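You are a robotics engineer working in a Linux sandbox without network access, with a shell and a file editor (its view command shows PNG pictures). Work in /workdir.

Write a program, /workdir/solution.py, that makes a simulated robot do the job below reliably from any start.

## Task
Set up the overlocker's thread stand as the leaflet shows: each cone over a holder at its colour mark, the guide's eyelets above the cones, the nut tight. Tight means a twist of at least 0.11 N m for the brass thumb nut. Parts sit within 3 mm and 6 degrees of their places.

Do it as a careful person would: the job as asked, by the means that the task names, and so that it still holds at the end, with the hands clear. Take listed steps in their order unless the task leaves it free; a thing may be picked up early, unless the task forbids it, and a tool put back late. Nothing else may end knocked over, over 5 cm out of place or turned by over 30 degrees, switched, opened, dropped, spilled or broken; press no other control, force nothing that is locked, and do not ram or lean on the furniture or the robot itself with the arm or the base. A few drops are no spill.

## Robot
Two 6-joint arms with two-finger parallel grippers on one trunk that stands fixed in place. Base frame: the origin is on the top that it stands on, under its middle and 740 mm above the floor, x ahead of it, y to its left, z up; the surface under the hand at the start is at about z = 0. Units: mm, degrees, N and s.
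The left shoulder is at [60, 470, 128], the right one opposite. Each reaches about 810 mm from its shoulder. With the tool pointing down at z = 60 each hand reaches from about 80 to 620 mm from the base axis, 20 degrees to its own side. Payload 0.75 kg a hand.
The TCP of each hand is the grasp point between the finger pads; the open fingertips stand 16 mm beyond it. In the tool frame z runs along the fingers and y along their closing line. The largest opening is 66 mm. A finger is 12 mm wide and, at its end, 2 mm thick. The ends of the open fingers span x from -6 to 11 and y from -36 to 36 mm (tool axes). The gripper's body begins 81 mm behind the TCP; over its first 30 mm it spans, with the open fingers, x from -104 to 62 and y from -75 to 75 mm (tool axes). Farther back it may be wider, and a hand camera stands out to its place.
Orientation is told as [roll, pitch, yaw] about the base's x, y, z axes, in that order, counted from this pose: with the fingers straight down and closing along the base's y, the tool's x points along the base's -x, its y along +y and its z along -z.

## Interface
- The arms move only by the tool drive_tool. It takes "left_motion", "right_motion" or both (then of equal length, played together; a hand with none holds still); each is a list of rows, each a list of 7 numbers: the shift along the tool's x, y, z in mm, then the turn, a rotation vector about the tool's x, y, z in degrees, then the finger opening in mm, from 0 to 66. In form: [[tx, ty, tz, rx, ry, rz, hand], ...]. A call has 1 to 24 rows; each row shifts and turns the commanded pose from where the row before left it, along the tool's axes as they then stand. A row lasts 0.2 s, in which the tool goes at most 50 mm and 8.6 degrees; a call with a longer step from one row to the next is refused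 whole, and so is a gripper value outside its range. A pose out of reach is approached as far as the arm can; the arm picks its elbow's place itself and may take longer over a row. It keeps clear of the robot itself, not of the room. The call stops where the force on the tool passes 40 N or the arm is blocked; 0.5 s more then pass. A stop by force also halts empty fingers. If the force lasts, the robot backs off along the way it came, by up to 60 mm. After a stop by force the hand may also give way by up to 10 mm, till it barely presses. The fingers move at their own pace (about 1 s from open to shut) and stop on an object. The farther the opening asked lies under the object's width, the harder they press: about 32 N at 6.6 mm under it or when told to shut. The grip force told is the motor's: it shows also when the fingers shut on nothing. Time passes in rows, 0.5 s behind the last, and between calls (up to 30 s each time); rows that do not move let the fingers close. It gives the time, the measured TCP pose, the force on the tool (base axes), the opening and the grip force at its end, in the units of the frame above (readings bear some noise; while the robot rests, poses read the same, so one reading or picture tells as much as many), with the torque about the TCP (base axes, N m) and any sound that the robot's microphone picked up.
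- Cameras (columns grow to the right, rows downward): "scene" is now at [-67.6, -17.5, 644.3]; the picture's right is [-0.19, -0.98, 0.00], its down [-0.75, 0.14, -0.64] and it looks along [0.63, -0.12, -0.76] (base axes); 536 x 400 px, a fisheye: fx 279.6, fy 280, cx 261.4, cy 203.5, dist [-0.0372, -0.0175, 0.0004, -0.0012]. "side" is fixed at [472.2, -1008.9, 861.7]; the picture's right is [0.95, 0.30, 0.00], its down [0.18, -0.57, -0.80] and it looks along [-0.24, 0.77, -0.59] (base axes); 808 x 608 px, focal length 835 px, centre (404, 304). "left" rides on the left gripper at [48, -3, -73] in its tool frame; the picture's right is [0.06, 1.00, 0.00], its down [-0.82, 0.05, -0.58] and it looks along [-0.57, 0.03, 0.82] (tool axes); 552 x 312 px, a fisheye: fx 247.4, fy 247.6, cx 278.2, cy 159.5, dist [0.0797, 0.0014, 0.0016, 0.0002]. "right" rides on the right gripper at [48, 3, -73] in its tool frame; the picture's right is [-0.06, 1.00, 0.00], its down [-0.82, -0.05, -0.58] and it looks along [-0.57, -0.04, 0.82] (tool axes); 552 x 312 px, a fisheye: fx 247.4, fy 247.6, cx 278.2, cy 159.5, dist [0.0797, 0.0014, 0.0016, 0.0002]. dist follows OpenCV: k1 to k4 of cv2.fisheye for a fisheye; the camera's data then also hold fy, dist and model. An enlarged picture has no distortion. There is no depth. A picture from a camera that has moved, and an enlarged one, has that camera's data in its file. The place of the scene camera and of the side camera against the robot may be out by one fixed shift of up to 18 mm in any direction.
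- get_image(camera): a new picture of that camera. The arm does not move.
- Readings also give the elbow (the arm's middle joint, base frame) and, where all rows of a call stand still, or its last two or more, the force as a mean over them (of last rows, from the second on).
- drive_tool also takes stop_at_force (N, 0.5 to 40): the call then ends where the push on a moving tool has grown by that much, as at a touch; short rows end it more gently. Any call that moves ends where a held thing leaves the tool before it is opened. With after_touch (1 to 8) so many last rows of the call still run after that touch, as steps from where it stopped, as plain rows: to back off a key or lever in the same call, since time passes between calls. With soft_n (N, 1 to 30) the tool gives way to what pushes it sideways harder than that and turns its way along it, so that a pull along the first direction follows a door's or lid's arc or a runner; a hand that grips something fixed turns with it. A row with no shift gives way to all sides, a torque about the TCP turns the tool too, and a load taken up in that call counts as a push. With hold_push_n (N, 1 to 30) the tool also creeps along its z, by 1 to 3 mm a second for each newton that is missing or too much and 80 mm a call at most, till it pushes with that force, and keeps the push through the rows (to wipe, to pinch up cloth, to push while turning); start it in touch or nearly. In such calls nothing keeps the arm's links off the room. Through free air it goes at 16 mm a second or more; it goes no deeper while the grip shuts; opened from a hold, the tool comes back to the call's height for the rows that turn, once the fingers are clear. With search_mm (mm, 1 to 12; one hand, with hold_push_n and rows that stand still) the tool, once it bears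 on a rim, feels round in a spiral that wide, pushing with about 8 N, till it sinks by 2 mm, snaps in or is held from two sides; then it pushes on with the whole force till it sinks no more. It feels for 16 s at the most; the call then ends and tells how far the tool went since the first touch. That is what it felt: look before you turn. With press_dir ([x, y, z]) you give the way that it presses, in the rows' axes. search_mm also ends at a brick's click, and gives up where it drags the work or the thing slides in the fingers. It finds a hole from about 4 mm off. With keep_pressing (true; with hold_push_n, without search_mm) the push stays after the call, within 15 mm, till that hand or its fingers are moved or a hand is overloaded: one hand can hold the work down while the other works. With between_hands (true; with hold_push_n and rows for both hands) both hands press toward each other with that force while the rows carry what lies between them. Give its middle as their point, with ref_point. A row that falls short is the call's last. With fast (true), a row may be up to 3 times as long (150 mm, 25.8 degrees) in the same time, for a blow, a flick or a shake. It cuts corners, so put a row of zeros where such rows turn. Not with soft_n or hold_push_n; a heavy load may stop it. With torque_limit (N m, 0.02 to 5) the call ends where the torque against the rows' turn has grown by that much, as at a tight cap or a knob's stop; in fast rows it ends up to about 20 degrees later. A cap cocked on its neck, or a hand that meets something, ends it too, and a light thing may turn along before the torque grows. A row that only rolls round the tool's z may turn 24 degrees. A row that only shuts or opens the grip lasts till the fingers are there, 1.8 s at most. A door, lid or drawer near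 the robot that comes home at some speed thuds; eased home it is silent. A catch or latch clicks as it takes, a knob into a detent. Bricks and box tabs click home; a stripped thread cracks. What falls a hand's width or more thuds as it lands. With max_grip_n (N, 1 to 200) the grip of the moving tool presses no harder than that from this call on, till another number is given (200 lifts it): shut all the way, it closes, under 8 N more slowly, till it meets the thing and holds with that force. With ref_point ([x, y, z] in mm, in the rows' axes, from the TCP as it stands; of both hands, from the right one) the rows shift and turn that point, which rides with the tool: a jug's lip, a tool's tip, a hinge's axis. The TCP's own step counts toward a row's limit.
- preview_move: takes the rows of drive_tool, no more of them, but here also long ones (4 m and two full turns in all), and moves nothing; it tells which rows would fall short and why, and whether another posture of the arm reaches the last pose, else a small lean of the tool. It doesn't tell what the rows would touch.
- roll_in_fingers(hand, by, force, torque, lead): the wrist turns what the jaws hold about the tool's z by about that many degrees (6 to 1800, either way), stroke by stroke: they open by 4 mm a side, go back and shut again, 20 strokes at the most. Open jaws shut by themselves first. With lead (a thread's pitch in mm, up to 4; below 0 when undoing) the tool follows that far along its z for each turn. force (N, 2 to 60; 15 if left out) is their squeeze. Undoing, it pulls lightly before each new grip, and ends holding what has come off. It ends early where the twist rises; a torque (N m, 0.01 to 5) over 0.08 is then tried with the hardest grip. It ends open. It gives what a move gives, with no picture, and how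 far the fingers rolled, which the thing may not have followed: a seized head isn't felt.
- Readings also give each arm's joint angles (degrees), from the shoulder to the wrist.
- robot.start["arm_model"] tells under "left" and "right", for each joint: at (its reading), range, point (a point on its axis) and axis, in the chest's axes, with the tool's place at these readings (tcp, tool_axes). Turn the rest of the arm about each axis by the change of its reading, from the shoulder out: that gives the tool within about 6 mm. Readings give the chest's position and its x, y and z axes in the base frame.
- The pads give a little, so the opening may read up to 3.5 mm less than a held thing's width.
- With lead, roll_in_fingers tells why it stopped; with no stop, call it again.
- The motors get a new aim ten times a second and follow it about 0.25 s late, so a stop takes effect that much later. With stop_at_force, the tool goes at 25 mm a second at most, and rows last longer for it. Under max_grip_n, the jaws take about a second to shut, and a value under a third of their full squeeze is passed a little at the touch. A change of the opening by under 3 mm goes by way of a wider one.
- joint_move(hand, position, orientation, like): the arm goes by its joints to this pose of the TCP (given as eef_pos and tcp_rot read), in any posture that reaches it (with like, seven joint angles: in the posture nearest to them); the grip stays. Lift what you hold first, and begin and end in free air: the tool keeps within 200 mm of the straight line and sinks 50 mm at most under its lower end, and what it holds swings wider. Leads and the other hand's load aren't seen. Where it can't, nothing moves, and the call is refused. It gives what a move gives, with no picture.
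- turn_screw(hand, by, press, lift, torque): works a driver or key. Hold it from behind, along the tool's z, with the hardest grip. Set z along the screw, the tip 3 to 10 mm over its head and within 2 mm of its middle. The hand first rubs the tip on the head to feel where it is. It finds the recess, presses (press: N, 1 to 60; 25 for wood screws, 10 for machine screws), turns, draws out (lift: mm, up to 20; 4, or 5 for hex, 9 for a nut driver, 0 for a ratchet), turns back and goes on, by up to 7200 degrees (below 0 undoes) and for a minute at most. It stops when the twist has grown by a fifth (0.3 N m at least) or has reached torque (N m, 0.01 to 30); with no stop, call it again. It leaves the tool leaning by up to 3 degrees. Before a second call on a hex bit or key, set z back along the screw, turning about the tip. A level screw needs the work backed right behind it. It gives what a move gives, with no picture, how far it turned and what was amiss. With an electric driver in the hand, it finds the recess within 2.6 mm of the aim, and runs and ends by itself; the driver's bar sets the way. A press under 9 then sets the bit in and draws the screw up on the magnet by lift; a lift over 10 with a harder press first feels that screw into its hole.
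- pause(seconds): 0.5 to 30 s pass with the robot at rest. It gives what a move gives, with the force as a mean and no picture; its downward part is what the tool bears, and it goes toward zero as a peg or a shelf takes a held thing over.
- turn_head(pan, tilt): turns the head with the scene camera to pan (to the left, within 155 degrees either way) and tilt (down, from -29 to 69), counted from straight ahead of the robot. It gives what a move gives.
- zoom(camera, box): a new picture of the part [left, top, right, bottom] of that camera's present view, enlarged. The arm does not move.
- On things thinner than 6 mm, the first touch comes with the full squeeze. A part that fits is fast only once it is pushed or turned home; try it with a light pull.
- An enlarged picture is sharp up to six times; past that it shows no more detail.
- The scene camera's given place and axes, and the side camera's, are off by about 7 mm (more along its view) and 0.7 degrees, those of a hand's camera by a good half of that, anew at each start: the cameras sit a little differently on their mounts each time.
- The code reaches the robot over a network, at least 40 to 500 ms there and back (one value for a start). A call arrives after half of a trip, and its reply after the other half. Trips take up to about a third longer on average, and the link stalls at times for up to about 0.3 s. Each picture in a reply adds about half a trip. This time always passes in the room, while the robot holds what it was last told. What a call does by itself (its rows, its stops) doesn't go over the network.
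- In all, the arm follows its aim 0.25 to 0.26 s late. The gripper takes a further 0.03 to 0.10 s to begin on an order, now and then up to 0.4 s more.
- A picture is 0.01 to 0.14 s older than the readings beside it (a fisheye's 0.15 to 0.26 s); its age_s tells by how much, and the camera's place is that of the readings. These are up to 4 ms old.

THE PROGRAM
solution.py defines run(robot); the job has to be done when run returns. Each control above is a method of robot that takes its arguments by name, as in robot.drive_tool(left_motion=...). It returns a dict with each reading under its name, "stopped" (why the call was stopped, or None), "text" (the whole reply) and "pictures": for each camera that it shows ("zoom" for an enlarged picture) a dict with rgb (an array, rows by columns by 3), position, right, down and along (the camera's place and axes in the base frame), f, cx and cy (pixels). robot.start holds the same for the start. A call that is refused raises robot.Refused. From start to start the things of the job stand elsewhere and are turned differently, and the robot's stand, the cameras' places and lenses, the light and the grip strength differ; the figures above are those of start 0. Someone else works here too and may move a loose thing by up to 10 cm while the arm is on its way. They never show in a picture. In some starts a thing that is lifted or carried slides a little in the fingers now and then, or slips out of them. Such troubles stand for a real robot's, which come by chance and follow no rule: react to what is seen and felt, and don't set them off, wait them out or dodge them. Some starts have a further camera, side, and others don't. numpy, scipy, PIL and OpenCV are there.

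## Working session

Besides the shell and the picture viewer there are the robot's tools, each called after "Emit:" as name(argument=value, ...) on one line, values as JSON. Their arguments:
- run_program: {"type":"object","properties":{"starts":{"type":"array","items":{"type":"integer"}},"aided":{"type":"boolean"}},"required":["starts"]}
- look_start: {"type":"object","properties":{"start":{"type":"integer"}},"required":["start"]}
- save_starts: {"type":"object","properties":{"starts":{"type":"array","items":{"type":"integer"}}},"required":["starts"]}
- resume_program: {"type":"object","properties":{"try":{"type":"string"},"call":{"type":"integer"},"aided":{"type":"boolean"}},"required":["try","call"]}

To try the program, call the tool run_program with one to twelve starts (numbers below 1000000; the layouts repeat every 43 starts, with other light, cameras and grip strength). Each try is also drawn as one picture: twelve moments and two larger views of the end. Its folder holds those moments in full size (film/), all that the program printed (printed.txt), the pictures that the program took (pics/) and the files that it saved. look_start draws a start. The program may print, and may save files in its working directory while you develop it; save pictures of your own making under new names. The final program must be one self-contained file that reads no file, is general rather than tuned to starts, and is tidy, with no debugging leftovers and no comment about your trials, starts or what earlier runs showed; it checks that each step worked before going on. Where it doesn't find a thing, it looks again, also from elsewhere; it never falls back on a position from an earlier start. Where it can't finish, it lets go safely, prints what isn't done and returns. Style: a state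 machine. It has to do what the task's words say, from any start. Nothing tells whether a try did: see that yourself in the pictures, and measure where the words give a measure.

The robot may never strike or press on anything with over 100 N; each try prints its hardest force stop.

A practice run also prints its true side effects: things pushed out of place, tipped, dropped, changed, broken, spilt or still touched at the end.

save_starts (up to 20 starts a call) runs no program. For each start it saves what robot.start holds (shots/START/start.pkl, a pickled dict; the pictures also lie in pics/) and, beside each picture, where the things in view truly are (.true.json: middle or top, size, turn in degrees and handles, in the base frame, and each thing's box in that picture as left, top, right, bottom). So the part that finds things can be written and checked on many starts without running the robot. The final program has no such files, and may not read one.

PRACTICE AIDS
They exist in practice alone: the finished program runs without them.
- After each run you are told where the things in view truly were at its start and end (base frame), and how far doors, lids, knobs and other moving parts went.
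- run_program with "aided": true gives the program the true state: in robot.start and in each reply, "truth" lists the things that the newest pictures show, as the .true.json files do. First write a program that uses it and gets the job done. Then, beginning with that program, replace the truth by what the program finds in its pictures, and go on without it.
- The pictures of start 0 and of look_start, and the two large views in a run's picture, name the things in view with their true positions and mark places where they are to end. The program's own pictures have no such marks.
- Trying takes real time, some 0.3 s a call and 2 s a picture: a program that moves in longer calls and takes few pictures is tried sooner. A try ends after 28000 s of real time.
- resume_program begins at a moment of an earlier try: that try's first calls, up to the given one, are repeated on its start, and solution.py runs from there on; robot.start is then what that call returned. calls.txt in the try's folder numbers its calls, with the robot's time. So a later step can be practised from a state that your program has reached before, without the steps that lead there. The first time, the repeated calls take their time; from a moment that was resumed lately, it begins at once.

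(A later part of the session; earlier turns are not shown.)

```bash
cd /workdir && cat src/a_base.py src/j_job.py
```

```text
"""Sets up an overlocker's thread stand: holders, cones, two masts, the guide and the nut.

The head camera maps the table. The hand cameras then measure, by fitting edge models of the
parts to their pictures, where a part lies, how it sits in the fingers and where its seat is.
Poses are 4x4 matrices; units are mm, degrees and N.
"""
import collections
import contextlib
import copy
import itertools
import math

import cv2
import numpy as np
from scipy.spatial import ConvexHull
from scipy.spatial.transform import Rotation

# ---------------------------------------------------------------------------------- geometry

X_AXIS, Y_AXIS, UP = np.eye(3)
TOOL_DOWN = np.diag([-1.0, 1.0, -1.0])


def vec(*values):
    return np.array(values, float)


def norm(v):
    return float(np.linalg.norm(v))


def unit(v):
    return v / np.maximum(np.linalg.norm(v, axis=-1, keepdims=True), 1e-9)


def wrap(angle, period=360.0):
    return (angle + period / 2) % period - period / 2


def rot(rotvec):
    return Rotation.from_rotvec(rotvec, degrees=True).as_matrix()


def rotvec(matrix):
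    return Rotation.from_matrix(matrix[:3, :3]).as_rotvec(degrees=True)


def pose(position=(0, 0, 0), rotation=np.eye(3)):
    out = np.eye(4)
    out[:3, :3], out[:3, 3] = rotation, position
    return out


def upright(x, y, z=0.0, yaw=0.0):
    return pose((x, y, z), rot(UP * yaw))


def inv(p):
    return pose(-p[:3, :3].T @ p[:3, 3], p[:3, :3].T)


def apply(p, points):
    return np.asarray(points, float) @ p[:3, :3].T + p[:3, 3]


def twist(x):
    """The pose of a shift x[:3] and a rotation vector x[3:]."""
    return pose(x[:3], rot(x[3:]))


def twists(rows):
    """Many twists at once; columns left out are zero."""
    rows = np.pad(rows, ((0, 0), (0, 6 - rows.shape[1])))
    out = np.tile(np.eye(4), (len(rows), 1, 1))
    out[:, :3, :3], out[:, :3, 3] = rot(rows[:, 3:]), rows[:, :3]
    return out


def untwist(p):
    return np.r_[p[:3, 3], rotvec(p)]


def shifted(p, by):
    return pose(p[:3, 3] + by, p[:3, :3])


def backed(tool, distance):
    return tool @ pose((0, 0, -distance))


def heading(v):
    return math.degrees(math.atan2(v[1], v[0]))


def yaw_of(p):
    return heading(p[:3, 0])


def apart(p, q):
    """The horizontal distance between two poses."""
    return norm((p - q)[:2, 3])


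def level(angle):
    """The horizontal unit vector of a heading."""
    return vec(math.cos(math.radians(angle)), math.sin(math.radians(angle)), 0)


def tool_rotation(yaw, lean=0.0):
    """Fingers down, the camera looking toward the heading yaw, the tips swung that way by lean."""
    return rot(UP * yaw) @ rot(-Y_AXIS * lean) @ TOOL_DOWN


# ----------------------------------------------------------------------------------- the job

MOST_TROUBLES = 30
MOST_MOVES = 14         # of one part
TIGHT = 0.15            # N m; the twist to which the nut is turned
RUN_DOWN = 1750.0       # degrees after which the nut is still clear of the guide
LONGEST_RUN = 3200.0    # degrees after which a nut that runs on its thread has long been tight
# From where the left hand's camera looks for lost parts: x, y and heading. The right mirrors it.
VANTAGES = ((260, 330, -40), (430, 260, -90), (150, 150, 0), (200, 450, 0))
# From where a hand's camera looks at the plate: off the arm's bearing, lean and height.
CALIBRATIONS = ((0, 0, 190), (-45, 12, 175), (45, 0, 200), (0, 25, 175), (20, 10, 220), (-20, 5, 230),
                (0, 15, 240))


class Job:
    """The state machine. Each state is a method that returns the next state."""

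    def __init__(self, robot):
        self.robot, self.head, self.scene = robot, Head(robot), None
        self.arms = [Arm(robot, hand) for hand in ("left", "right")]
        self.part = self.seat = self.grip = self.goal = None    # the transfer under way
        self.held = None            # the part's pose in the tool's frame while it is carried
        self.sag = 0.0              # how much lower than that it may hang
        self.attempts = 0           # to get the held part into its seat
        self.turned = 0.0           # how far the nut has been turned
        self.tight, self.square = False, True
        self.troubles = collections.Counter()   # by the name of the state

    def run(self):
        state = self.prepare
        while state:
            state = self.step(state)

    def step(self, state):
        try:
            return state()
        except (Trouble, self.robot.Refused, ValueError) as trouble:
            print(f"{state.__name__}: {trouble}")
            self.troubles[state.__name__] += 1
        if sum(self.troubles.values()) <= MOST_TROUBLES:
            return self.recover
        return self.report if state == self.finish else self.finish

    # Moves that several states use.

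    def travel(self, arm, goal, opening=None):
        """Takes a hand to a pose: low if it carries a part, else over all that could stand there."""
        balls = hand_balls(max(arm.opening, opening or 0))
        loaded = self.held is not None and arm is self.grip.arm
        if loaded:
            load = apply(self.held, self.part.kind.outline)
            load = np.r_[load, load - self.sag * arm.tool[2, :3]] if self.sag else load
            balls = np.r_[balls, np.c_[load, np.ones(len(load))]]
        height = 155.0 if apart(goal, arm.tool) > 110 and not loaded else 0.0
        room = self.scene.room(self.part if loaded else None)
        arm.move(*find_route(arm, goal, room, balls, height), opening=opening)

    def park(self, arm):
        if not arm.parked():
            self.travel(arm, arm.parking())

    def approach(self, arm, goal, opening=OPEN):
        """Takes an empty hand to a pose, once the other is out of the way."""
        self.park(self.arms[arm is self.arms[0]])
        arm.sync()
        self.travel(arm, goal, opening)

    def overlook(self, view=HEAD_VIEWS[0]):
        """Clears the head's view and takes a picture."""
        for arm in self.arms:
            self.park(arm)
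        self.head.look(*view)

    def close_in(self):
        """Takes the hand before the part, and measures it from there; gives how far off it was."""
        part, grip = self.part, self.grip
        self.approach(grip.arm, backed(grip.tool(part.pose), grip.standoff))
        for slack in (9, 28):
            seen = self.measure(grip.arm, part, part.pose, slack)
            if seen is not None:
                moved = norm(grip.tool(seen)[:3, 3] - grip.tool(part.pose)[:3, 3])
                part.place(seen)
                return moved
        part.doubt()
        raise Trouble(f"the {part.kind.name} is not where it was")

    def seize(self):
        """Grips the part that the hand stands before."""
        part, grip, arm = self.part, self.grip, self.grip.arm
        tool = grip.tool(part.pose)
        arm.move(backed(tool, grip.standoff - 25), arm.raised(tool, 8), opening=grip.opening, pace=0.5)
        arm.creep(grip.pad, apply(tool, grip.pad), gap=2, tolerance=1.0)
        arm.lower(apply(arm.tool, grip.pad)[2] - apply(tool, grip.pad)[2])
        arm.grip(0)
        if abs(arm.opening - grip.width) > 5.5:
            raise Trouble(f"the fingers miss the {part.kind.name}")
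        self.held, self.sag = inv(arm.tool) @ part.pose, 0.0
        self.held[1, 3] -= apply(self.held, grip.pinch)[1]

    def confirm_hold(self):
        if not self.grip.arm.holds():
            raise Trouble(f"the {self.part.kind.name} is not in the fingers")
        if self.grip.arm.opening < self.grip.width - 6 and not self.sag:
            raise Trouble(f"the {self.part.kind.name} has slid till the fingers hold only its tip")

    def foot_height(self):
        return (self.grip.arm.tool @ self.held)[2, 3]

    def carrying_at(self, height):
        """The tool's pose with the held part over its goal, its foot at this height."""
        return shifted(self.goal, UP * (height - self.goal[2, 3])) @ inv(self.held)

    def enter(self, mouth):
        """Lowers the held part into a mouth at this height; if it bears on the rim, tries beside."""
        arm, foot, tool = self.grip.arm, self.held[:3, 3], self.carrying_at(mouth)
        hops = [y * Y_AXIS for y in (1.4, -1.4, 2.8, -2.8)]
        if mouth == self.part.kind.mouth:
            hops = [1.7 * level(a) for a in range(0, 360, 60)]
            arm.move(shifted(tool, HOVER * UP), pace=0.3)
        for hop in [np.zeros(3)] + hops:
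            aim = shifted(tool, self.goal[:3, :3] @ hop)
            arm.move(arm.raised(aim, 7), pace=0.15)
            arm.creep(foot, apply(aim, foot), gap=2.5, tolerance=0.5)
            arm.lower(self.foot_height() - mouth + 8)
            for turn, radius in enumerate((2.5, 4)):
                if self.foot_height() > mouth - 3.5:
                    arm.stir(foot, radius, 180 * turn)
            if self.foot_height() < mouth - 3.5:
                return True
            arm.lower(-4)
        return False

    def sink(self):
        """Takes the held part down from its mouth into its seat; True if it gets there."""
        arm, kind, foot = self.grip.arm, self.part.kind, self.held[:3, 3]
        tool = self.carrying_at(kind.seat)
        if kind in CONES.values():      # it has play on its holder
            arm.move(arm.raised(tool, 6), pace=0.2)
            arm.creep(foot, apply(tool, foot), gap=2, tolerance=0.6)
            arm.lower(self.foot_height() - kind.seat + 1)
        elif kind is NUT:
            arm.lower(self.foot_height() - kind.seat + 2)
        else:
            drift = ((arm.tool @ self.held) - self.goal)[:3, 3] * (1, 1, 0)
            arm.move(shifted(tool, drift / 2 + 2 * UP), pace=0.2, free=False)
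            arm.lower(min(self.foot_height() - kind.seat + 8, 16))
        return self.foot_height() < kind.seat + 3.5

    # Looks that several states use.

    def measure(self, arm, part, guess, slack, turn=3):
        """The pose of a part at rest, which may be off the guess by slack and turn, or None."""
        kind, step, shift = part.kind, max(1, slack / 14), max(8, slack)
        sight = Sight(arm, grown(apply(guess, kind.outline), slack + 4))
        if part.astray():
            near = around(guess, pose(apply(guess, kind.height / 2 * UP)), sliding(slack, step, 9, 3))
            sigma = (shift, shift, shift, 8, 8, 8 if kind.period else 0.3)
        else:
            near = guess @ twists(sliding(slack, step, turn * bool(kind.period), turn / 3))
            sigma = (shift, shift, 2, 0.5, 0.5, turn)
        seen = sight.find(kind.shape, guess, sigma, near, self.scene.things(part))
        return seen.pose if seen.support > 0.62 and seen.count > 30 else None

    def measure_hold(self):
        """The part's pose in the tool's frame, or None. It may have slid or swung in the fingers."""
        arm, kind = self.grip.arm, self.part.kind
        slides = grid((14, 2), (0, 1), (20, 2), (0, 1), (24, 4)) + (0, 0, 14, 0, 0)
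        for offsets, slack in ((grid((4, 1), (1, 1), (5, 1), (0, 1), (6, 1.5)), 3), (slides, 15)):
            guess = arm.tool @ self.held
            sight = Sight(arm, grown(apply(guess, kind.outline), 2 * slack))
            near = around(guess, sight.tool @ pose(PINCH), offsets)
            seen = sight.find(kind.shape, guess, [slack] * 6, near, self.scene.things(self.part))
            if seen.support > 0.66:
                return inv(sight.tool) @ seen.pose
        return None

    def fix_stand(self, arm):
        """Calibrates an arm on the plate and on what stands on it."""
        stand, loaded = self.scene.stand, self.held is not None
        shape, others = self.scene.landmark(self.part if loaded else None)
        others += [(self.part.kind.shape, arm.tool @ self.held)] if loaded else []
        outline = apply(stand, shape.edges(apply(inv(stand), arm.tool[:3, 3]))[:, :3])
        return Sight(arm, outline).fix_stand(shape, stand, others)

    def fix_stud(self, arm, kind, where):
        """Corrects an arm by where its camera sees the stud, past the guide or the nut at a pose."""
        stud = self.scene.stand @ pose(NUT.mouth * UP)
        sight = Sight(arm, apply(stud, np.r_[grown(0 * UP, 25), grown(-45 * UP, 45)]))
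        others = [(cone.shape, self.scene.part_of(cone).pose) for cone in CONES.values()]
        near = stud @ twists(grid((4, 1), (4, 1), (3, 1.5), (0, 1), (0, 1), (4.5, 1.5)))
        seen = sight.find(MATES[kind], stud, (2, 2, 2, 0.8, 0.8, 3), near,
                          others + [(kind.shape, where)])
        if seen.support > 0.6 and seen.count > 40:
            arm.foot = arm.foot + (stud - seen.pose)[:3, 3]

    def eyes(self):
        """Cameras at one place after another: the head's turned about, then the hands'."""
        for view in HEAD_VIEWS:
            self.overlook(view)
            yield self.head
        for arm, (x, y, yaw) in itertools.product(self.arms, VANTAGES):
            side = np.sign(arm.chain.shoulder[1])
            tool = pose((x, side * y, 270), tool_rotation(side * yaw))
            if ease(arm, [tool], self.scene.room(), hand_balls(OPEN)) > 0.7:
                self.approach(arm, tool)
                yield HandEye(arm, self.head)

    def follow_traces(self, part, visited):
        """Takes a hand's camera to each place where a lost part may be, the latest first."""
        for trace in part.traces[::-1]:
            place = apply(trace, part.kind.height / 2 * UP) * (1, 1, 0) + 20 * UP
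            if part.pose is None and all(norm(place - other) > 60 for other in visited):
                visited.append(place)
                views = views_of(self.arms, place, [self.scene.robot_body] + self.scene.things())
                if views:
                    arm, tool = views[(part.searches + part.doubts) % len(views)]
                    self.approach(arm, tool)
                    self.scene.seek_near(HandEye(arm, self.head), part, place)

    def plan(self, seat, early=False):
        """Sets up a transfer for a seat, or to a spot on the way there; False if there is none.

        Early, it sets up only a transfer of a part that the steps before it would put out of reach."""
        def rooms(part):
            now = self.scene.room(part)
            return now, self.scene.room_at(seat.step) if early else now

        parts = sorted((part for part in self.scene.loose(seat.kind) if not part.astray()),
                       key=lambda part: apart(part.pose, seat.pose))
        plans = [(plan_transfer(self.arms, seat.kind, part.pose, seat.pose, rooms(part)[1]), part)
                 for part in parts]
        best, part = max(plans, key=lambda plan: plan[0].score, default=(Transfer(), None))
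        if best.score < 0.5 and parts and parts[0].moves < MOST_MOVES:
            relay = plan_relay(self.arms, seat.kind, parts[0].pose, seat.pose, *rooms(parts[0]))
            if relay.score > 1.35 * best.score:
                return self.adopt(relay, parts[0])
        if early and part:
            part.cleared = best.score > 0
            return False
        return self.adopt(best, part, seat) or any(self.rescue(part) for part in parts)
< truncated lines 354-362 >
..., transfer, part, seat=None):
        self.part, self.seat, self.grip, self.goal = part, seat, transfer.grip, transfer.goal
        return transfer.score > 0

    # The states.

    def prepare(self):
        """Parks the arms, and finds the stand and its colour marks."""
        for arm in self.arms:
            arm.sync()
            arm.move(arm.parking(), opening=OPEN)
        for pan, tilt in HEAD_VIEWS:
            self.head.look(pan, tilt)
            if (stand := self.head.find_plate()) is not None:
                self.scene = Scene(self.arms, stand, self.head.marks(stand))
                return self.survey
        raise Trouble("the plate is not to be seen")

    def survey(self):
        self.overlook()
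        return self.take_stock

    def take_stock(self):
        """Makes sure that each loose part is where it was, and looks for those that are not."""
        self.scene.verify(self.head)
        self.scene.seek(self.head)
        if not any(part.pose is None or part.dropped for part in self.scene.parts):
            self.head.remember()
        return self.calibrate if any(len(arm.sightings) < 2 for arm in self.arms) else self.choose

    def calibrate(self):
        """Each hand's camera looks at its fingertips and at the plate from several postures."""
        middle = apply(self.scene.stand, PLATE_MIDDLE)
        for arm, (i, (askew, lean, height)) in itertools.product(self.arms, enumerate(CALIBRATIONS)):
            yaw = heading(middle - arm.chain.shoulder) + askew
            place = middle - (90 + 3 * lean) * level(yaw) + height * UP
            tool = arm.drawn_in(pose(place, tool_rotation(yaw, lean)), 0, slack=45)
            enough = len(arm.sightings) >= 4 and arm.finger_fits
            if enough or ease(arm, [tool], self.scene.room(), hand_balls(OPEN)) < 1:
                continue
            self.approach(arm, tool, 30 if i % 2 else OPEN)
            if len(arm.finger_fits) < 2:
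                tips = itertools.product((-15, 15), vec(1, -1) * (arm.opening / 2 + 16), (22, -10))
                Sight(arm, apply(arm.tool, list(tips))).fix_fingers()
            self.fix_stand(arm)
        if any(len(arm.sightings) < 2 for arm in self.arms):
            raise Trouble("a hand's camera does not find the plate")
        return self.choose

    def choose(self):
        """Picks what to do next: the first open seat's part, or what is left once all are seated."""
        seats, self.grip = self.scene.open_seats(), None
        if not self.square:
            return self.straighten
        if not seats:
            if self.tight:
                return self.finish
            return self.tighten if self.turned < LONGEST_RUN else self.turn_over
        step = seats[0].step
        if any(part.searches < 1 + (part.kind in STEPS[step]) for part in self.scene.lost()):
            return self.search
        if any(self.rescue(part) for part in self.scene.parts if part.astray()):
            return self.fetch
        for seat in seats[-2:]:
            if 0 < step < seat.step and not self.scene.part_of(seat.kind).cleared:
                if self.plan(seat, early=True):
                    return self.fetch
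        for seat in seats:
            if seat.step == step and self.plan(seat):
                return self.fetch
        doubtful = [part for kind in STEPS[step] for part in self.scene.loose(kind)]
        if not doubtful:
            return self.finish
        for part in doubtful:
            part.doubt()
        raise Trouble(f"no {doubtful[0].kind.name} is within reach")

    def search(self):
        """Looks for the lost parts from other places, and closely where there is a trace of them."""
        visited = collections.defaultdict(list)
        for eye in self.eyes():
            self.scene.seek(eye, thorough=True)
            for part in self.scene.lost():
                self.follow_traces(part, visited[part])
            if not self.scene.lost():
                break
        for part in self.scene.lost():
            part.searches += 1
        return self.choose

    def fetch(self):
        """Looks at the part from close by, grips it and lifts it."""
        if self.close_in() > 8:
            return self.choose
        arm, lift = self.grip.arm, lift_for(self.part.kind, self.part.pose)
        self.seize()
        arm.move(shifted(arm.tool, UP * lift), pace=0.4, free=False)
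        self.confirm_hold()
        self.attempts = 0
        return self.carry

    def carry(self):
        """Takes the part over its goal."""
        height = self.part.kind.mouth if self.seat else self.goal[2, 3] + self.sag
        hover = self.carrying_at(height + HOVER)
        if self.seat and self.part.kind is GUIDE:       # it would hide the stud
            hover = shifted(hover, -22 * self.goal[:3, 0])
        self.travel(self.grip.arm, hover)
        self.confirm_hold()
        return self.align

    def align(self):
        """Measures how the part sits in the fingers, and where the stand is."""
        arm, kind, held = self.grip.arm, self.part.kind, self.measure_hold()
        self.confirm_hold()
        if held is None and self.seat:
            raise Trouble(f"the {kind.name} does not sit well in the fingers")
        if held is not None:
            change, self.held = untwist(inv(self.held) @ held), held
            if max(norm(change[:3]), norm(change[3:5])) > 7 and self.attempts < 4:
                self.attempts += 1
                return self.carry
        self.fix_stand(arm)
        if self.seat and kind in MATES:
            self.fix_stud(arm, kind, arm.tool @ self.held)
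        return self.insert if self.seat else self.set_down

    def insert(self):
        """Puts the part into its seat; where that fails, it rises for another look."""
        kind = self.part.kind
        mouths = [kind.mouth] + [UPPER.seat + UPPER_TENON] * (kind is GUIDE)
        if all(self.enter(mouth) for mouth in mouths) and self.sink():
            self.confirm_hold()
            return self.release
        self.grip.arm.move(self.carrying_at(kind.mouth + HOVER), pace=0.3, free=False)
        self.attempts += 1
        if self.attempts >= 4:
            raise Trouble(f"the {kind.name} does not go into its seat")
        return self.carry

    def set_down(self):
        """Sets the part on the table."""
        arm, height = self.grip.arm, self.goal[2, 3]
        arm.move(arm.raised(self.carrying_at(height), 5 + self.sag), pace=0.15)
        arm.settle(self.foot_height() - height + 3)
        self.confirm_hold()
        return self.release

    def release(self):
        self.part.put(self.goal)
        self.held = None
        self.grip.arm.withdraw(self.grip.standoff)
        return self.check if self.seat else self.survey

    def check(self):
        """Looks whether the part is in its seat, from the hand and then from the head."""
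        part, seat, height = self.part, self.seat, self.goal[2, 3]
        on_masts = part.kind in MATES       # these may be left leaning
        near = self.measure(self.grip.arm, part, self.goal, 14 if on_masts else 6, 6)
        part.pose = self.goal if near is None else near
        self.overlook()
        seen = self.head.examine(part.kind, upright(*part.pose[:2, 3], height, yaw_of(self.goal)),
                                 self.scene.things(part), sigma=(8, 8, 0.3, 0.2, 0.2, 4))
        if seen.support < 0.75 and near is None:
            part.lose(dropped=True)
            raise Trouble(f"the {part.kind.name} is not where it was put")
        if part.pose[2, 3] > height + 3.5:
            raise Trouble(f"the {part.kind.name} is not all the way down")
        best = near if seen.support < 0.75 else seen.pose
        part.pose = upright(*best[:2, 3], height, yaw_of(best))
        off = apart(part.pose, seat.pose)
        if off > (16 if on_masts else 5):
            raise Trouble(f"the {part.kind.name} is {off:.0f} mm off its seat")
        if part.kind in CONES.values() and off > 2 and self.attempts < 6:
            return self.centre
        part.seat, part.dropped, self.square = seat, False, not on_masts or off < 3.5
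        return self.take_stock

    def centre(self):
        """Shifts a cone in its play on the holder, by as much as it was seen off its seat."""
        part, seat = self.part, self.seat.pose
        off = (part.pose - seat)[:2, 3]
        self.attempts += 2
        self.close_in()
        self.goal = upright(*(part.pose[:2, 3] - off), seat[2, 3], yaw_of(part.pose))
        self.seize()
        self.sink()
        return self.release

    def tighten(self):
        """Turns the nut down stroke by stroke, till it has twice resisted with the full twist.

        The strokes carry the guide round in its play, so it is set straight shortly before the
        nut clamps it, and again at the end."""
        nut = self.scene.part_of(NUT)
        pinch = nut.seat.pose[:3, 3] + (NUT_TOP - THREAD_LENGTH) * UP
        self.grip = stroke = plan_stroke(self.arms, pinch, self.scene.room_at(STEPS.index([LOWER])))
        arm, stops = stroke.arm, 0
        self.approach(arm, backed(stroke.tool(0), 50))
        self.fix_stud(arm, NUT, nut.pose)
        arm.move(stroke.tool(0), opening=38, pace=0.3)
        pause_at, self.square = RUN_DOWN if self.turned < RUN_DOWN else LONGEST_RUN, False
        while stops < 2 and self.turned < pause_at:
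            arm.follow(arm.joints_for(stroke.arc(stroke.swing)))
            arm.grip(0)
            if abs(arm.opening - NUT.widths[0]) > 4:
                raise Trouble("the fingers miss the nut")
            resists = arm.wind(stroke.arc(-stroke.swing, 4 if stops else 7.5, press=1.5), TIGHT)
            arm.grip(33)
            arm.sync()
            stops = stops + 1 if resists else 0
            self.turned += 0 if resists else 2 * stroke.swing
        arm.follow(arm.joints_for(stroke.arc(0)))
        arm.withdraw()
        self.tight = stops == 2
        nut.pose = shifted(nut.seat.pose, -THREAD_LENGTH * UP)
        return self.straighten

    def turn_over(self):
        """A nut that only spins is upside down, which does not show. From now on it counts as that,
        so it is taken off and stood up like any fallen part."""
        nut = self.scene.part_of(NUT)
        nut.pose = nut.pose @ pose(NUT_TOP * UP, rot(180 * X_AXIS))
        nut.seat, nut.dropped, self.turned = None, True, 0.0
        raise Trouble("the thread does not take the nut")

    def straighten(self):
        """Grips the guide's bar as it should stand: that turns it and rights the masts.

        While it is loose it is first turned too far by its play, so that the masts come along."""
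        guide = self.scene.part_of(GUIDE)
        seat, room = guide.seat.pose, self.scene.room_at(guide.seat.step)
        grips = [Grip(arm, GUIDE, turn, lean, (1, y, 0)) for arm in self.arms for y in (78, -78)
                 for turn in (90, -90) for lean in (0, 10, 20, 30, 40, -10, -20, -30)]
        self.grip = grip = max(grips, key=lambda grip: grip.rate(seat, room))
        arm = grip.arm
        self.approach(arm, backed(grip.tool(seat), grip.standoff))
        self.fix_stand(arm)
        for angle in (0,) if self.tight else (GUIDE_PLAY, 0):
            arm.grip(OPEN)
            arm.move(grip.tool(seat @ upright(0, 0, 0, angle)), pace=0.3)
            arm.grip(30)
            arm.grip(0)
            arm.relax()
        arm.withdraw(grip.standoff)
        seen = self.measure(arm, guide, seat, 4)
        most = min(4.0, 1.1 + 0.5 * self.troubles["straighten"])
        if seen is None or apart(seen, seat) > 3 or abs(yaw_of(inv(seat) @ seen)) > most:
            raise Trouble("the guide does not stand straight")
        guide.pose, self.square = seen, True
        return self.check_nut if self.tight else self.choose

    def check_nut(self):
        """Looks whether the tight nut bears on the guide."""
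        down = self.scene.part_of(GUIDE).pose @ pose(GUIDE_TOP * UP)
        sight = Sight(self.grip.arm, apply(down, grown(8 * UP, 22)))
        seen = sight.find(NUT.shape, down, (0.3, 0.3, 4, 0.3, 0.3, 1),
                          down @ twists(grid((1, 1), (1, 1), (6, 0.5))))
        if seen.support > 0.6 and (seen.pose - down)[2, 3] > 2:
            self.tight = False
            raise Trouble("the nut sticks above the guide")
        return self.choose

    def recover(self):
        """After a trouble: sets a held part aside or frees the hands, and takes stock anew."""
        grip, next_state = self.grip, self.survey if self.scene else self.prepare
        if grip:
            grip.arm.failures[grip.kind, grip.lean] += 1
        for arm in self.arms:
            arm.sync()
        if self.held is not None:
            grip.arm.grip(0)
            if grip.arm.holds():
                return self.set_aside
            if self.seat and apart(grip.arm.tool @ self.held, self.goal) < 15:
                next_state = self.check     # it may have fallen into its seat
            self.part.lose(dropped=True)
            self.part.traces.append(grip.arm.tool @ self.held)
            self.held = None
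        for arm in self.arms:
            if not arm.parked():
                with contextlib.suppress(Trouble):      # the arm may be at the end of its range
                    arm.withdraw()
                    arm.unflip()
        return next_state

    def set_aside(self):
        """Finds a free spot for the held part, which may have slid to the end of the fingers."""
        arm, kind = self.grip.arm, self.part.kind
        now, room = arm.tool @ self.held, self.scene.room(self.part)
        self.sag = min(35.0, kind.height - self.grip.pinch[2] + 4)
        if self.seat and apart(now, self.goal) < 20 and now[2, 3] < kind.mouth + HOVER / 2:
            arm.move(shifted(arm.tool, UP * lift_for(kind, now)), pace=0.3, free=False)
        self.grip.held = self.held
        transfer = plan_rescue(kind, [(1.0, self.grip)], now, now, room)
        if transfer.score <= 0:
            raise Trouble(f"there is no spot for the {kind.name}")
        self.adopt(transfer, self.part)
        return self.carry

    def finish(self):
        """Lets go of all and clears the hands."""
        if self.held is not None:
            self.grip.arm.put_down(self.foot_height())
            self.held = None
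        for arm in self.arms if self.scene else ():
            if arm.aim_opening < OPEN:
                arm.withdraw()
            self.park(arm)
        return self.report

    def report(self):
        undone = ["the stand is not found"]
        if self.scene:
            undone = [f"no {seat.kind.name} in its seat" for seat in self.scene.open_seats()]
        undone += ["the nut is not tight"] * (not self.tight)
        undone += ["the guide is askew"] * (not self.square)
        print("Not done: " + "; ".join(undone) if undone else "The thread stand is set up.")


def run(robot):
    Job(robot).run()
```

```bash
cd /workdir && cat src/e_arm.py src/d_chain.py
```

```text
class Trouble(Exception):
    """A step did not work out."""


class Stopped(Trouble):
    """A move ended early."""


OPEN = 66.0
ROW_MM, ROW_DEGREES, CALL_ROWS = 32.0, 7.0, 24
# How far friction and weight hold each joint off its aim while it turns up and while it turns
# down: a fixed share, and a share for each 100 mm of the lever at which the hand hangs.
LAG = np.array([[-0.13, -0.55, 0.15, -0.22, -0.3, -0.12], [0.18, 0.15, 1.0, 0.16, 0.15, 0.18]])
LAG_BY_LEVER = np.array([[0, 0.13, 0, 0.3, 0.3, 0], [0, 0.43, 0, 0.3, 0.3, 0]])
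# In fine work the foot and the wrist steer, and the shoulder lowers. Where the forearm is rolled
# so that the wrist steers poorly, the elbow stands in for it.
STEERING = ([0, 4, 1], [0, 2, 1])


class Arm:
    """One arm with its camera. It takes true poses in the table's frame.

    The joints' zero points, the camera's mount and the arm's foot are calibrated against what
    the camera sees of the fingers and of the stand."""

    def __init__(self, robot, hand):
        self.robot, self.hand = robot, hand
        start = robot.start
        self.chain = Chain(start["arm_model"][hand], pose(start["chest position"]))
        self.read(start)
        self.lens = View(start["pictures"][hand])
        self.told_mount = inv(read_tool(start, hand)) @ self.lens.pose
        self.mount, self.offsets, self.foot = self.told_mount, np.zeros(6), np.zeros(3)
        self.finger_fits, self.sightings = [], []
        self.learnt_lag = np.zeros((2, 6))
        self.aim, self.aim_opening = self.q, OPEN
        self.failures = collections.Counter()   # by the kind of part and the lean of the grip

    def read(self, reply):
        told = np.array(reply[self.hand + "_joint angles"], float)[JOINTS]
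        q = self.chain.inverse(read_tool(reply, self.hand), told)
        self.q = told if q is None else q
        self.opening = reply[self.hand + "_opening"]
        self.reply = reply
        return reply

    def tool_at(self, q):
        return shifted(self.chain.forward(q + self.offsets), self.foot)

    @property
    def tool(self):
        return self.tool_at(self.q)

    def calibrate(self):
        """Fits the joints' zero points, the camera's mount and the foot to all that was seen."""
        def whitener(information, floor):
            spread = 0.5 * np.linalg.inv(information) + np.diag(np.square(floor))
            return np.linalg.cholesky(np.linalg.inv(spread)).T

        floor = vec(0.4, 0.4, 0.4, 0.08, 0.08, 0.08)
        fingers = [(inv(f.pose), whitener(f.information, 0.3 * floor)) for f in self.finger_fits]
        floors = [floor] * (len(self.sightings) - 1) + [0.2 * floor]    # the newest counts most
        stands = [(q, seen, stand, whitener(information, least))
                  for (q, seen, stand, information), least in zip(self.sightings, floors)]

        def misses(x):
            self.offsets, self.mount, self.foot = x[:6], self.told_mount @ twist(x[6:12]), x[12:]
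            rows = [x / np.r_[np.full(6, 3.0), 6, 6, 6, 0.6, 0.6, 0.6, 12, 12, 1.5]]
            rows += [weigh @ untwist(seen @ inv(self.mount)) for seen, weigh in fingers]
            rows += [weigh @ untwist(seen @ inv(self.tool_at(q) @ self.mount) @ stand)
                     for q, seen, stand, weigh in stands]
            return np.concatenate(rows)

        x = np.r_[self.offsets, untwist(inv(self.told_mount) @ self.mount), self.foot]
        for _ in range(3):
            miss = misses(x)
            slope = np.array([misses(x + 0.01 * step) - miss for step in np.eye(len(x))]).T / 0.01
            weight = np.ones(len(miss))
            for _ in range(4):
                step = np.linalg.lstsq(slope * weight[:, None], -miss * weight, rcond=None)[0]
                weight = (1 + ((miss + slope @ step) / 3) ** 2) ** -0.5
            x = x + step
            if np.abs(step).max() < 0.3:
                break
        misses(x)

    def solve(self, tool, seed=None):
        """The joint readings that put the tool at a true pose, or None."""
        q = self.chain.inverse(shifted(tool, -self.foot), None if seed is None else seed + self.offsets)
        return None if q is None else q - self.offsets

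    def slack(self, tool):
        """How far the arm is from its full stretch with the tool at a true pose."""
        return self.chain.slack(shifted(tool, -self.foot))

    def drawn_in(self, tool, distance, slack=4.0):
        """The pose moved toward the shoulder by this much, or as much more as brings it in reach."""
        inward = unit((self.chain.shoulder - tool[:3, 3]) * (1, 1, 0))
        distance = min(distance, max(0, norm((self.chain.shoulder - tool[:3, 3])[:2]) - 230))
        while self.slack(shifted(tool, inward * distance)) < slack and distance < 300:
            distance += 5
        return shifted(tool, inward * distance)

    def band(self, q):
        """The two ends of the range in which friction holds each joint off its aim."""
        tool, points, axes = self.chain.frames(q)
        lever = np.sum(np.cross(UP, apply(tool, (0, 0, -100)) - points) * axes, 1) / 100
        return LAG + LAG_BY_LEVER * lever + self.learnt_lag

    def drive(self, aims, opening=None, **options):
        """Plays one row for each set of aimed joint angles."""
        self.aim_opening = self.aim_opening if opening is None else opening
        aims = self.paced(aims)
        for first in range(0, len(aims), CALL_ROWS):
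            poses = [self.chain.forward(q) for q in [self.aim, *aims[first:first + CALL_ROWS]]]
            rows = [[*untwist(inv(a) @ b).tolist(), float(self.aim_opening)]
                    for a, b in zip(poses, poses[1:])]
            reply = self.read(self.robot.drive_tool(**{self.hand + "_motion": rows}, **options))
            self.aim = self.q if reply["stopped"] else aims[first + len(rows) - 1]
            if reply["stopped"]:
                raise Stopped(reply["stopped"])
            if "out of reach" in reply["text"]:
                self.sync()
                raise Stopped(f"the {self.hand} arm falls short")

    def aims_for(self, path):
        """Aims that lead the joints along a path, their friction allowed for."""
        aims, q, lag = [], self.q, self.q - self.aim
        for ahead in path:
            lag = np.clip(lag - 12 * (ahead - q), *self.band(ahead))
            aims.append(ahead - lag)
            q = ahead
        return aims

    def joints_for(self, tools):
        path = [self.q]
        for tool in tools:
            path.append(self.solve(tool, path[-1]))
            if path[-1] is None:
                raise Trouble(f"the {self.hand} arm cannot reach {tool[:3, 3].round()}")
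        return path[1:]

    def can_follow(self, tools):
        """Whether the joints stay within their ranges on the way through some poses."""
        least = min(2, self.chain.spare(self.q) - 0.3)
        with contextlib.suppress(Trouble):
            return all(self.chain.spare(q) > least for q in self.joints_for(tools))
        return False

    def paced(self, aims):
        """The same aims, with more between those that lie too far apart for one row."""
        out, ahead = [self.aim], list(aims)
        while ahead:
            step = untwist(inv(self.chain.forward(out[-1])) @ self.chain.forward(ahead[0]))
            if norm(step[:3]) > 48 or norm(step[3:]) > 8.3:
                ahead.insert(0, (out[-1] + ahead[0]) / 2)
            else:
                out.append(ahead.pop(0))
        return out[1:]

    def follow(self, path, opening=None, free=True):
        """Leads the joints along a path. In free air, where they end tells of their friction."""
        aims = self.aims_for(path)
        self.drive(aims + aims[-1:], opening)
        if free and self.slack(self.tool) > 8:
            at_edge = np.abs(path[-1] - aims[-1] - self.band(path[-1])) < 1e-6
            low, high = LAG + self.learnt_lag + 0.4 * at_edge * np.clip(self.q - path[-1], -0.6, 0.6)
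            half = np.maximum(high - low, 0.4 * (LAG[1] - LAG[0])) / 2
            self.learnt_lag = np.clip((low + high) / 2 + np.outer((-1, 1), half) - LAG, -1.2, 1.2)

    def between(self, a, b, share):
        """A pose on the way from a to b that swings round the shoulder."""
        ends = []
        for tool in (a, b):
            out = tool[:3, 3] - self.chain.shoulder
            own = rot(-UP * heading(out)) @ tool[:3, :3]
            yaw = heading(np.cross(own[:, 1], UP))
            ends.append(np.r_[norm(out[:2]), heading(out), tool[2, 3], yaw,
                              rotvec(rot(-UP * yaw) @ own @ TOOL_DOWN)])
        radius, bearing, height, yaw, *lean = ends[0] + share * (ends[1] - ends[0])
        place = self.chain.shoulder * (1, 1, 0) + radius * level(bearing) + height * UP
        return pose(place, rot(UP * (bearing + yaw)) @ rot(lean) @ TOOL_DOWN)

    def route(self, corners, pace=1.0):
        """Poses, one a row, through the corners; it starts and ends gently."""
        path = []
        for a, b in zip(corners, corners[1:]):
            middle = self.between(a, b, 0.5)
            steps = [untwist(inv(p) @ q) for p, q in ((a, middle), (middle, b))]
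            rows = sum(max(norm(s[:3]) / ROW_MM, norm(s[3:]) / ROW_DEGREES) for s in steps) / pace
            if rows < 1e-3:
                continue
            speeds = np.minimum(1, 0.34 * (1 + np.arange(math.ceil(rows) + 2)))
            speeds = np.minimum(speeds, speeds[::-1])
            path += [self.between(a, b, share) for share in np.cumsum(speeds) / speeds.sum()]
        return path

    def move(self, *corners, opening=None, pace=1.0, free=True):
        tools = self.route([self.tool, *corners], pace) or corners[-1:]
        self.follow(self.joints_for(tools), opening, free)

    def steering(self, point):
        """The steering joints, and how a point of the tool moves for a degree of each."""
        tool, jacobian = self.chain.jacobian(self.q + self.offsets)
        slope = jacobian[:3] + np.cross(np.radians(jacobian[3:].T), tool[:3, :3] @ point).T
        by_wrist, by_elbow = (abs(np.linalg.det(slope[:, joints])) for joints in STEERING)
        joints = STEERING[int(by_wrist < 0.2 * by_elbow)]
        return joints, slope[:, joints]

    def raised(self, tool, height):
        """The pose from which the shoulder alone lowers the tool by so much to the given one."""
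        q = self.joints_for([tool])[0]
        q[1] += height / self.chain.jacobian(q)[1][2, 1]
        return self.tool_at(q)

    def creep(self, point, target, gap, tolerance):
        """Steers a point of the tool to where the shoulder alone takes it down the gap to a target."""
        for _ in range(12):
            joints, slope = self.steering(point)
            turns = np.linalg.solve(slope, target - apply(self.tool, point))
            height = -slope[2, 2] * turns[2]
            if norm(slope[:, :2] @ turns[:2]) < tolerance and 0 < height < gap + 1.5:
                return True
            wanted = height > (gap + 1, gap + 1, gap + 1)
            wanted[:2] = np.linalg.norm(slope * turns, axis=0)[:2] > 0.5 * tolerance
            turns[2] = np.clip(gap - height, -3, 3) / slope[2, 2] * (wanted[2] or height <= 0)
            step = np.zeros(6)
            step[joints] = turns * (0.8 * wanted[0], 0.8 * wanted[1], 1)
            self.follow([self.q + step])
        return False

    def lower(self, depth):
        """Lowers the shoulder's aim: the tool sinks by depth, or presses with about half as many N."""
        step = np.eye(6)[1] * -depth / self.chain.jacobian(self.q + self.offsets)[1][2, 1]
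        count = math.ceil(abs(depth) / 2)
        self.follow([self.q + step * (i + 1) / count for i in range(count)], free=False)

    def settle(self, depth):
        """Lowers the tool by depth in small steps, or till its load bears on something."""
        for _ in range(math.ceil(depth / 6)):
            height = self.tool[2, 3]
            self.lower(6)
            if height - self.tool[2, 3] < 2:
                break

    def stir(self, point, radius, phase):
        """Leads the aim of a point of the tool once round a level circle, and back."""
        (joints, slope), aims = self.steering(point), []
        for angle in phase + np.arange(0, 361, 45):
            aims.append(self.aim.copy())
            aims[-1][joints] += np.linalg.solve(slope, radius * level(angle))
        self.drive(aims + [self.aim])

    def wind(self, tools, torque):
        """Turns what the fingers hold through some poses; True if it resists with this torque."""
        aims = self.aims_for(self.joints_for(tools))
        try:
            self.drive(aims + aims[-1:], torque_limit=torque)
        except Stopped as stop:
            if "torque" not in str(stop):
                raise
            return True
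        return False

    def relax(self):
        """Takes the aim to where the joints stand, so that the tool presses on nothing."""
        self.drive(list(np.linspace(self.aim, self.q - self.band(self.q).mean(0), 3)[1:]))

    def grip(self, opening):
        self.drive([self.aim], opening)

    def holds(self):
        return self.aim_opening == 0 and self.opening > 3

    def withdraw(self, distance=50.0):
        """Opens the hand and draws it back along its fingers."""
        if self.aim_opening == 0:
            self.relax()
            self.grip(min(OPEN, self.opening + 16))
        self.move(self.drawn_in(backed(self.tool, 20), 0), pace=0.3, free=False)
        self.move(self.drawn_in(backed(self.tool, distance - 20), 0), opening=OPEN, pace=0.6)

    def put_down(self, depth):
        """Lowers the hand by depth, or till its load touches something."""
        tools = self.route([self.tool, shifted(self.tool, -depth * UP)], pace=0.2)
        with contextlib.suppress(Stopped):
            self.drive(self.aims_for(self.joints_for(tools)), stop_at_force=20)

    def sync(self, q=None):
        """Gives the joints a known aim, for q or for where they stand. Rows let the aim drift."""
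        q = self.q if q is None else q
        aim = q - self.band(q).mean(0)
        told = self.chain.forward(aim)
        angles = Rotation.from_matrix(told[:3, :3] @ TOOL_DOWN).as_euler("xyz", degrees=True)
        with contextlib.suppress(self.robot.Refused):
            self.read(self.robot.joint_move(hand=self.hand, position=told[:3, 3].tolist(),
                                            orientation=angles.tolist(),
                                            like=np.insert(q, 2, 0).tolist()))
            self.aim = aim

    def unflip(self):
        """Takes a wrist that has flipped over back to its usual posture, high over the table."""
        if self.q[4] < 0 or abs(self.q[3]) > 135:
            self.move(self.drawn_in(shifted(self.tool, UP * (330 - self.tool[2, 3])), 0, slack=45))
            self.sync(self.solve(self.tool))

    def parking(self):
        bearing = math.copysign(12, self.chain.shoulder[1])
        place = self.chain.shoulder * (1, 1, 0) + 240 * level(bearing) + 250 * UP
        return pose(place, tool_rotation(bearing))

    def parked(self):
        return norm((self.tool - self.parking())[:3, 3]) < 25


# ---------------------------------------------------------------------------------- the arms

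JOINTS = [0, 1, 3, 4, 5, 6]     # the third of the seven readings is no joint
ELBOW_STRAIGHT = 11.3           # the elbow's reading at the arm's full stretch


class Chain:
    """The kinematics of one arm."""

    def __init__(self, model, chest):
        self.zero = np.array(model["at"], float)[JOINTS]
        self.limits = np.array(model["range"], float)[JOINTS]
        self.points = apply(chest, np.array(model["point"])[JOINTS])
        self.axes = unit(np.array(model["axis"])[JOINTS] @ chest[:3, :3].T)
        axes = Rotation.from_matrix(np.array(model["tool_axes"]).T).as_matrix()
        self.tool = chest @ pose(model["tcp"], axes)
        self.shoulder, elbow, wrist = self.points[[1, 2, 4]]
        self.stretch = norm(elbow - self.shoulder) + norm(wrist - elbow)
        self.wrist = apply(inv(self.tool), wrist)
        self.skew = np.array([np.cross(np.eye(3), axis) for axis in self.axes])

    def frames(self, q):
        """The tool's pose, and a point on each joint's axis and that axis."""
        angles = np.radians(q - self.zero)[:, None, None]
        turns = np.eye(3) + np.sin(angles) * self.skew + (1 - np.cos(angles)) * self.skew @ self.skew
        rotation, shift, points, axes = np.eye(3), np.zeros(3), [], []
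        for turn, point, axis in zip(turns, self.points, self.axes):
            points.append(rotation @ point + shift)
            axes.append(rotation @ axis)
            rotation = rotation @ turn
            shift = points[-1] - rotation @ point
        return pose(shift, rotation) @ self.tool, np.array(points), np.array(axes)

    def forward(self, q):
        return self.frames(q)[0]

    def jacobian(self, q):
        """The tool's pose, and its shift (mm) and turn (degrees) for a degree of each joint."""
        tool, points, axes = self.frames(q)
        return tool, np.c_[np.radians(np.cross(axes, tool[:3, 3] - points)), axes].T

    def slack(self, tool):
        """How far the arm is from its full stretch with the tool at this pose."""
        return self.stretch - norm(apply(tool, self.wrist) - self.shoulder)

    def spare(self, q):
        """How far the joints are from the ends of their ranges."""
        return np.minimum(q - self.limits[:, 0], self.limits[:, 1] - q).min()

    def self_clearance(self, tool):
        """How much nearer to the arm's own foot the robot lets the hand come."""
        return norm(apply(tool, (-20, 0, -64)) - (*self.shoulder[:2], 15)) - 205

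    def forearm(self, tool):
        """Points along the forearm with the tool at this pose."""
        wrist = apply(tool, self.wrist)
        back = self.shoulder - wrist
        rise = math.sqrt(max(0, self.stretch ** 2 - back @ back))
        elbow = (back + rise * unit(UP - unit(back) * unit(back)[2])) / 2
        return wrist + np.outer((0.17, 0.34, 0.51), elbow)

    def posture(self, tool):
        """Rough joint angles for a tool pose, with the elbow up."""
        out = apply(tool, self.wrist) - self.shoulder
        bend = 2 * math.degrees(math.acos(min(1.0, norm(out) / self.stretch)))
        upper = math.degrees(math.atan2(norm(out[:2]), out[2])) - bend / 2
        pitch = math.degrees(math.atan2(tool[:3, 2] @ level(heading(out)), tool[2, 2])) % 360
        side = math.copysign(1, self.shoulder[1])
        return vec(-side * heading(out), upper - ELBOW_STRAIGHT, bend + ELBOW_STRAIGHT, 0,
                   max(15, pitch - upper - bend), side * wrap(heading(-tool[:3, 0]) - heading(out)))

    def inverse(self, target, seed=None):
        """The joint angles near seed that give a tool pose, or None."""
        q = self.posture(target) if seed is None else np.array(seed, float)
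        for _ in range(30 if self.slack(target) > 0 else 0):
            tool, jacobian = self.jacobian(q)
            miss = np.r_[target[:3, 3] - tool[:3, 3], rotvec(target[:3, :3] @ tool[:3, :3].T)]
            if np.abs(miss).max() < 2e-3:
                return q
            step = np.linalg.solve(jacobian.T @ jacobian + 1e-5 * np.eye(6), jacobian.T @ miss)
            q += step * min(1.0, 20 / np.abs(step).max())
            q[2] = max(q[2], ELBOW_STRAIGHT + 0.5)
        return None


def read_tool(reply, hand):
    turn = Rotation.from_euler("xyz", reply[hand + "_tcp_rot"], degrees=True).as_matrix()
    return pose(reply[hand + "_eef_pos"], turn @ TOOL_DOWN)
```

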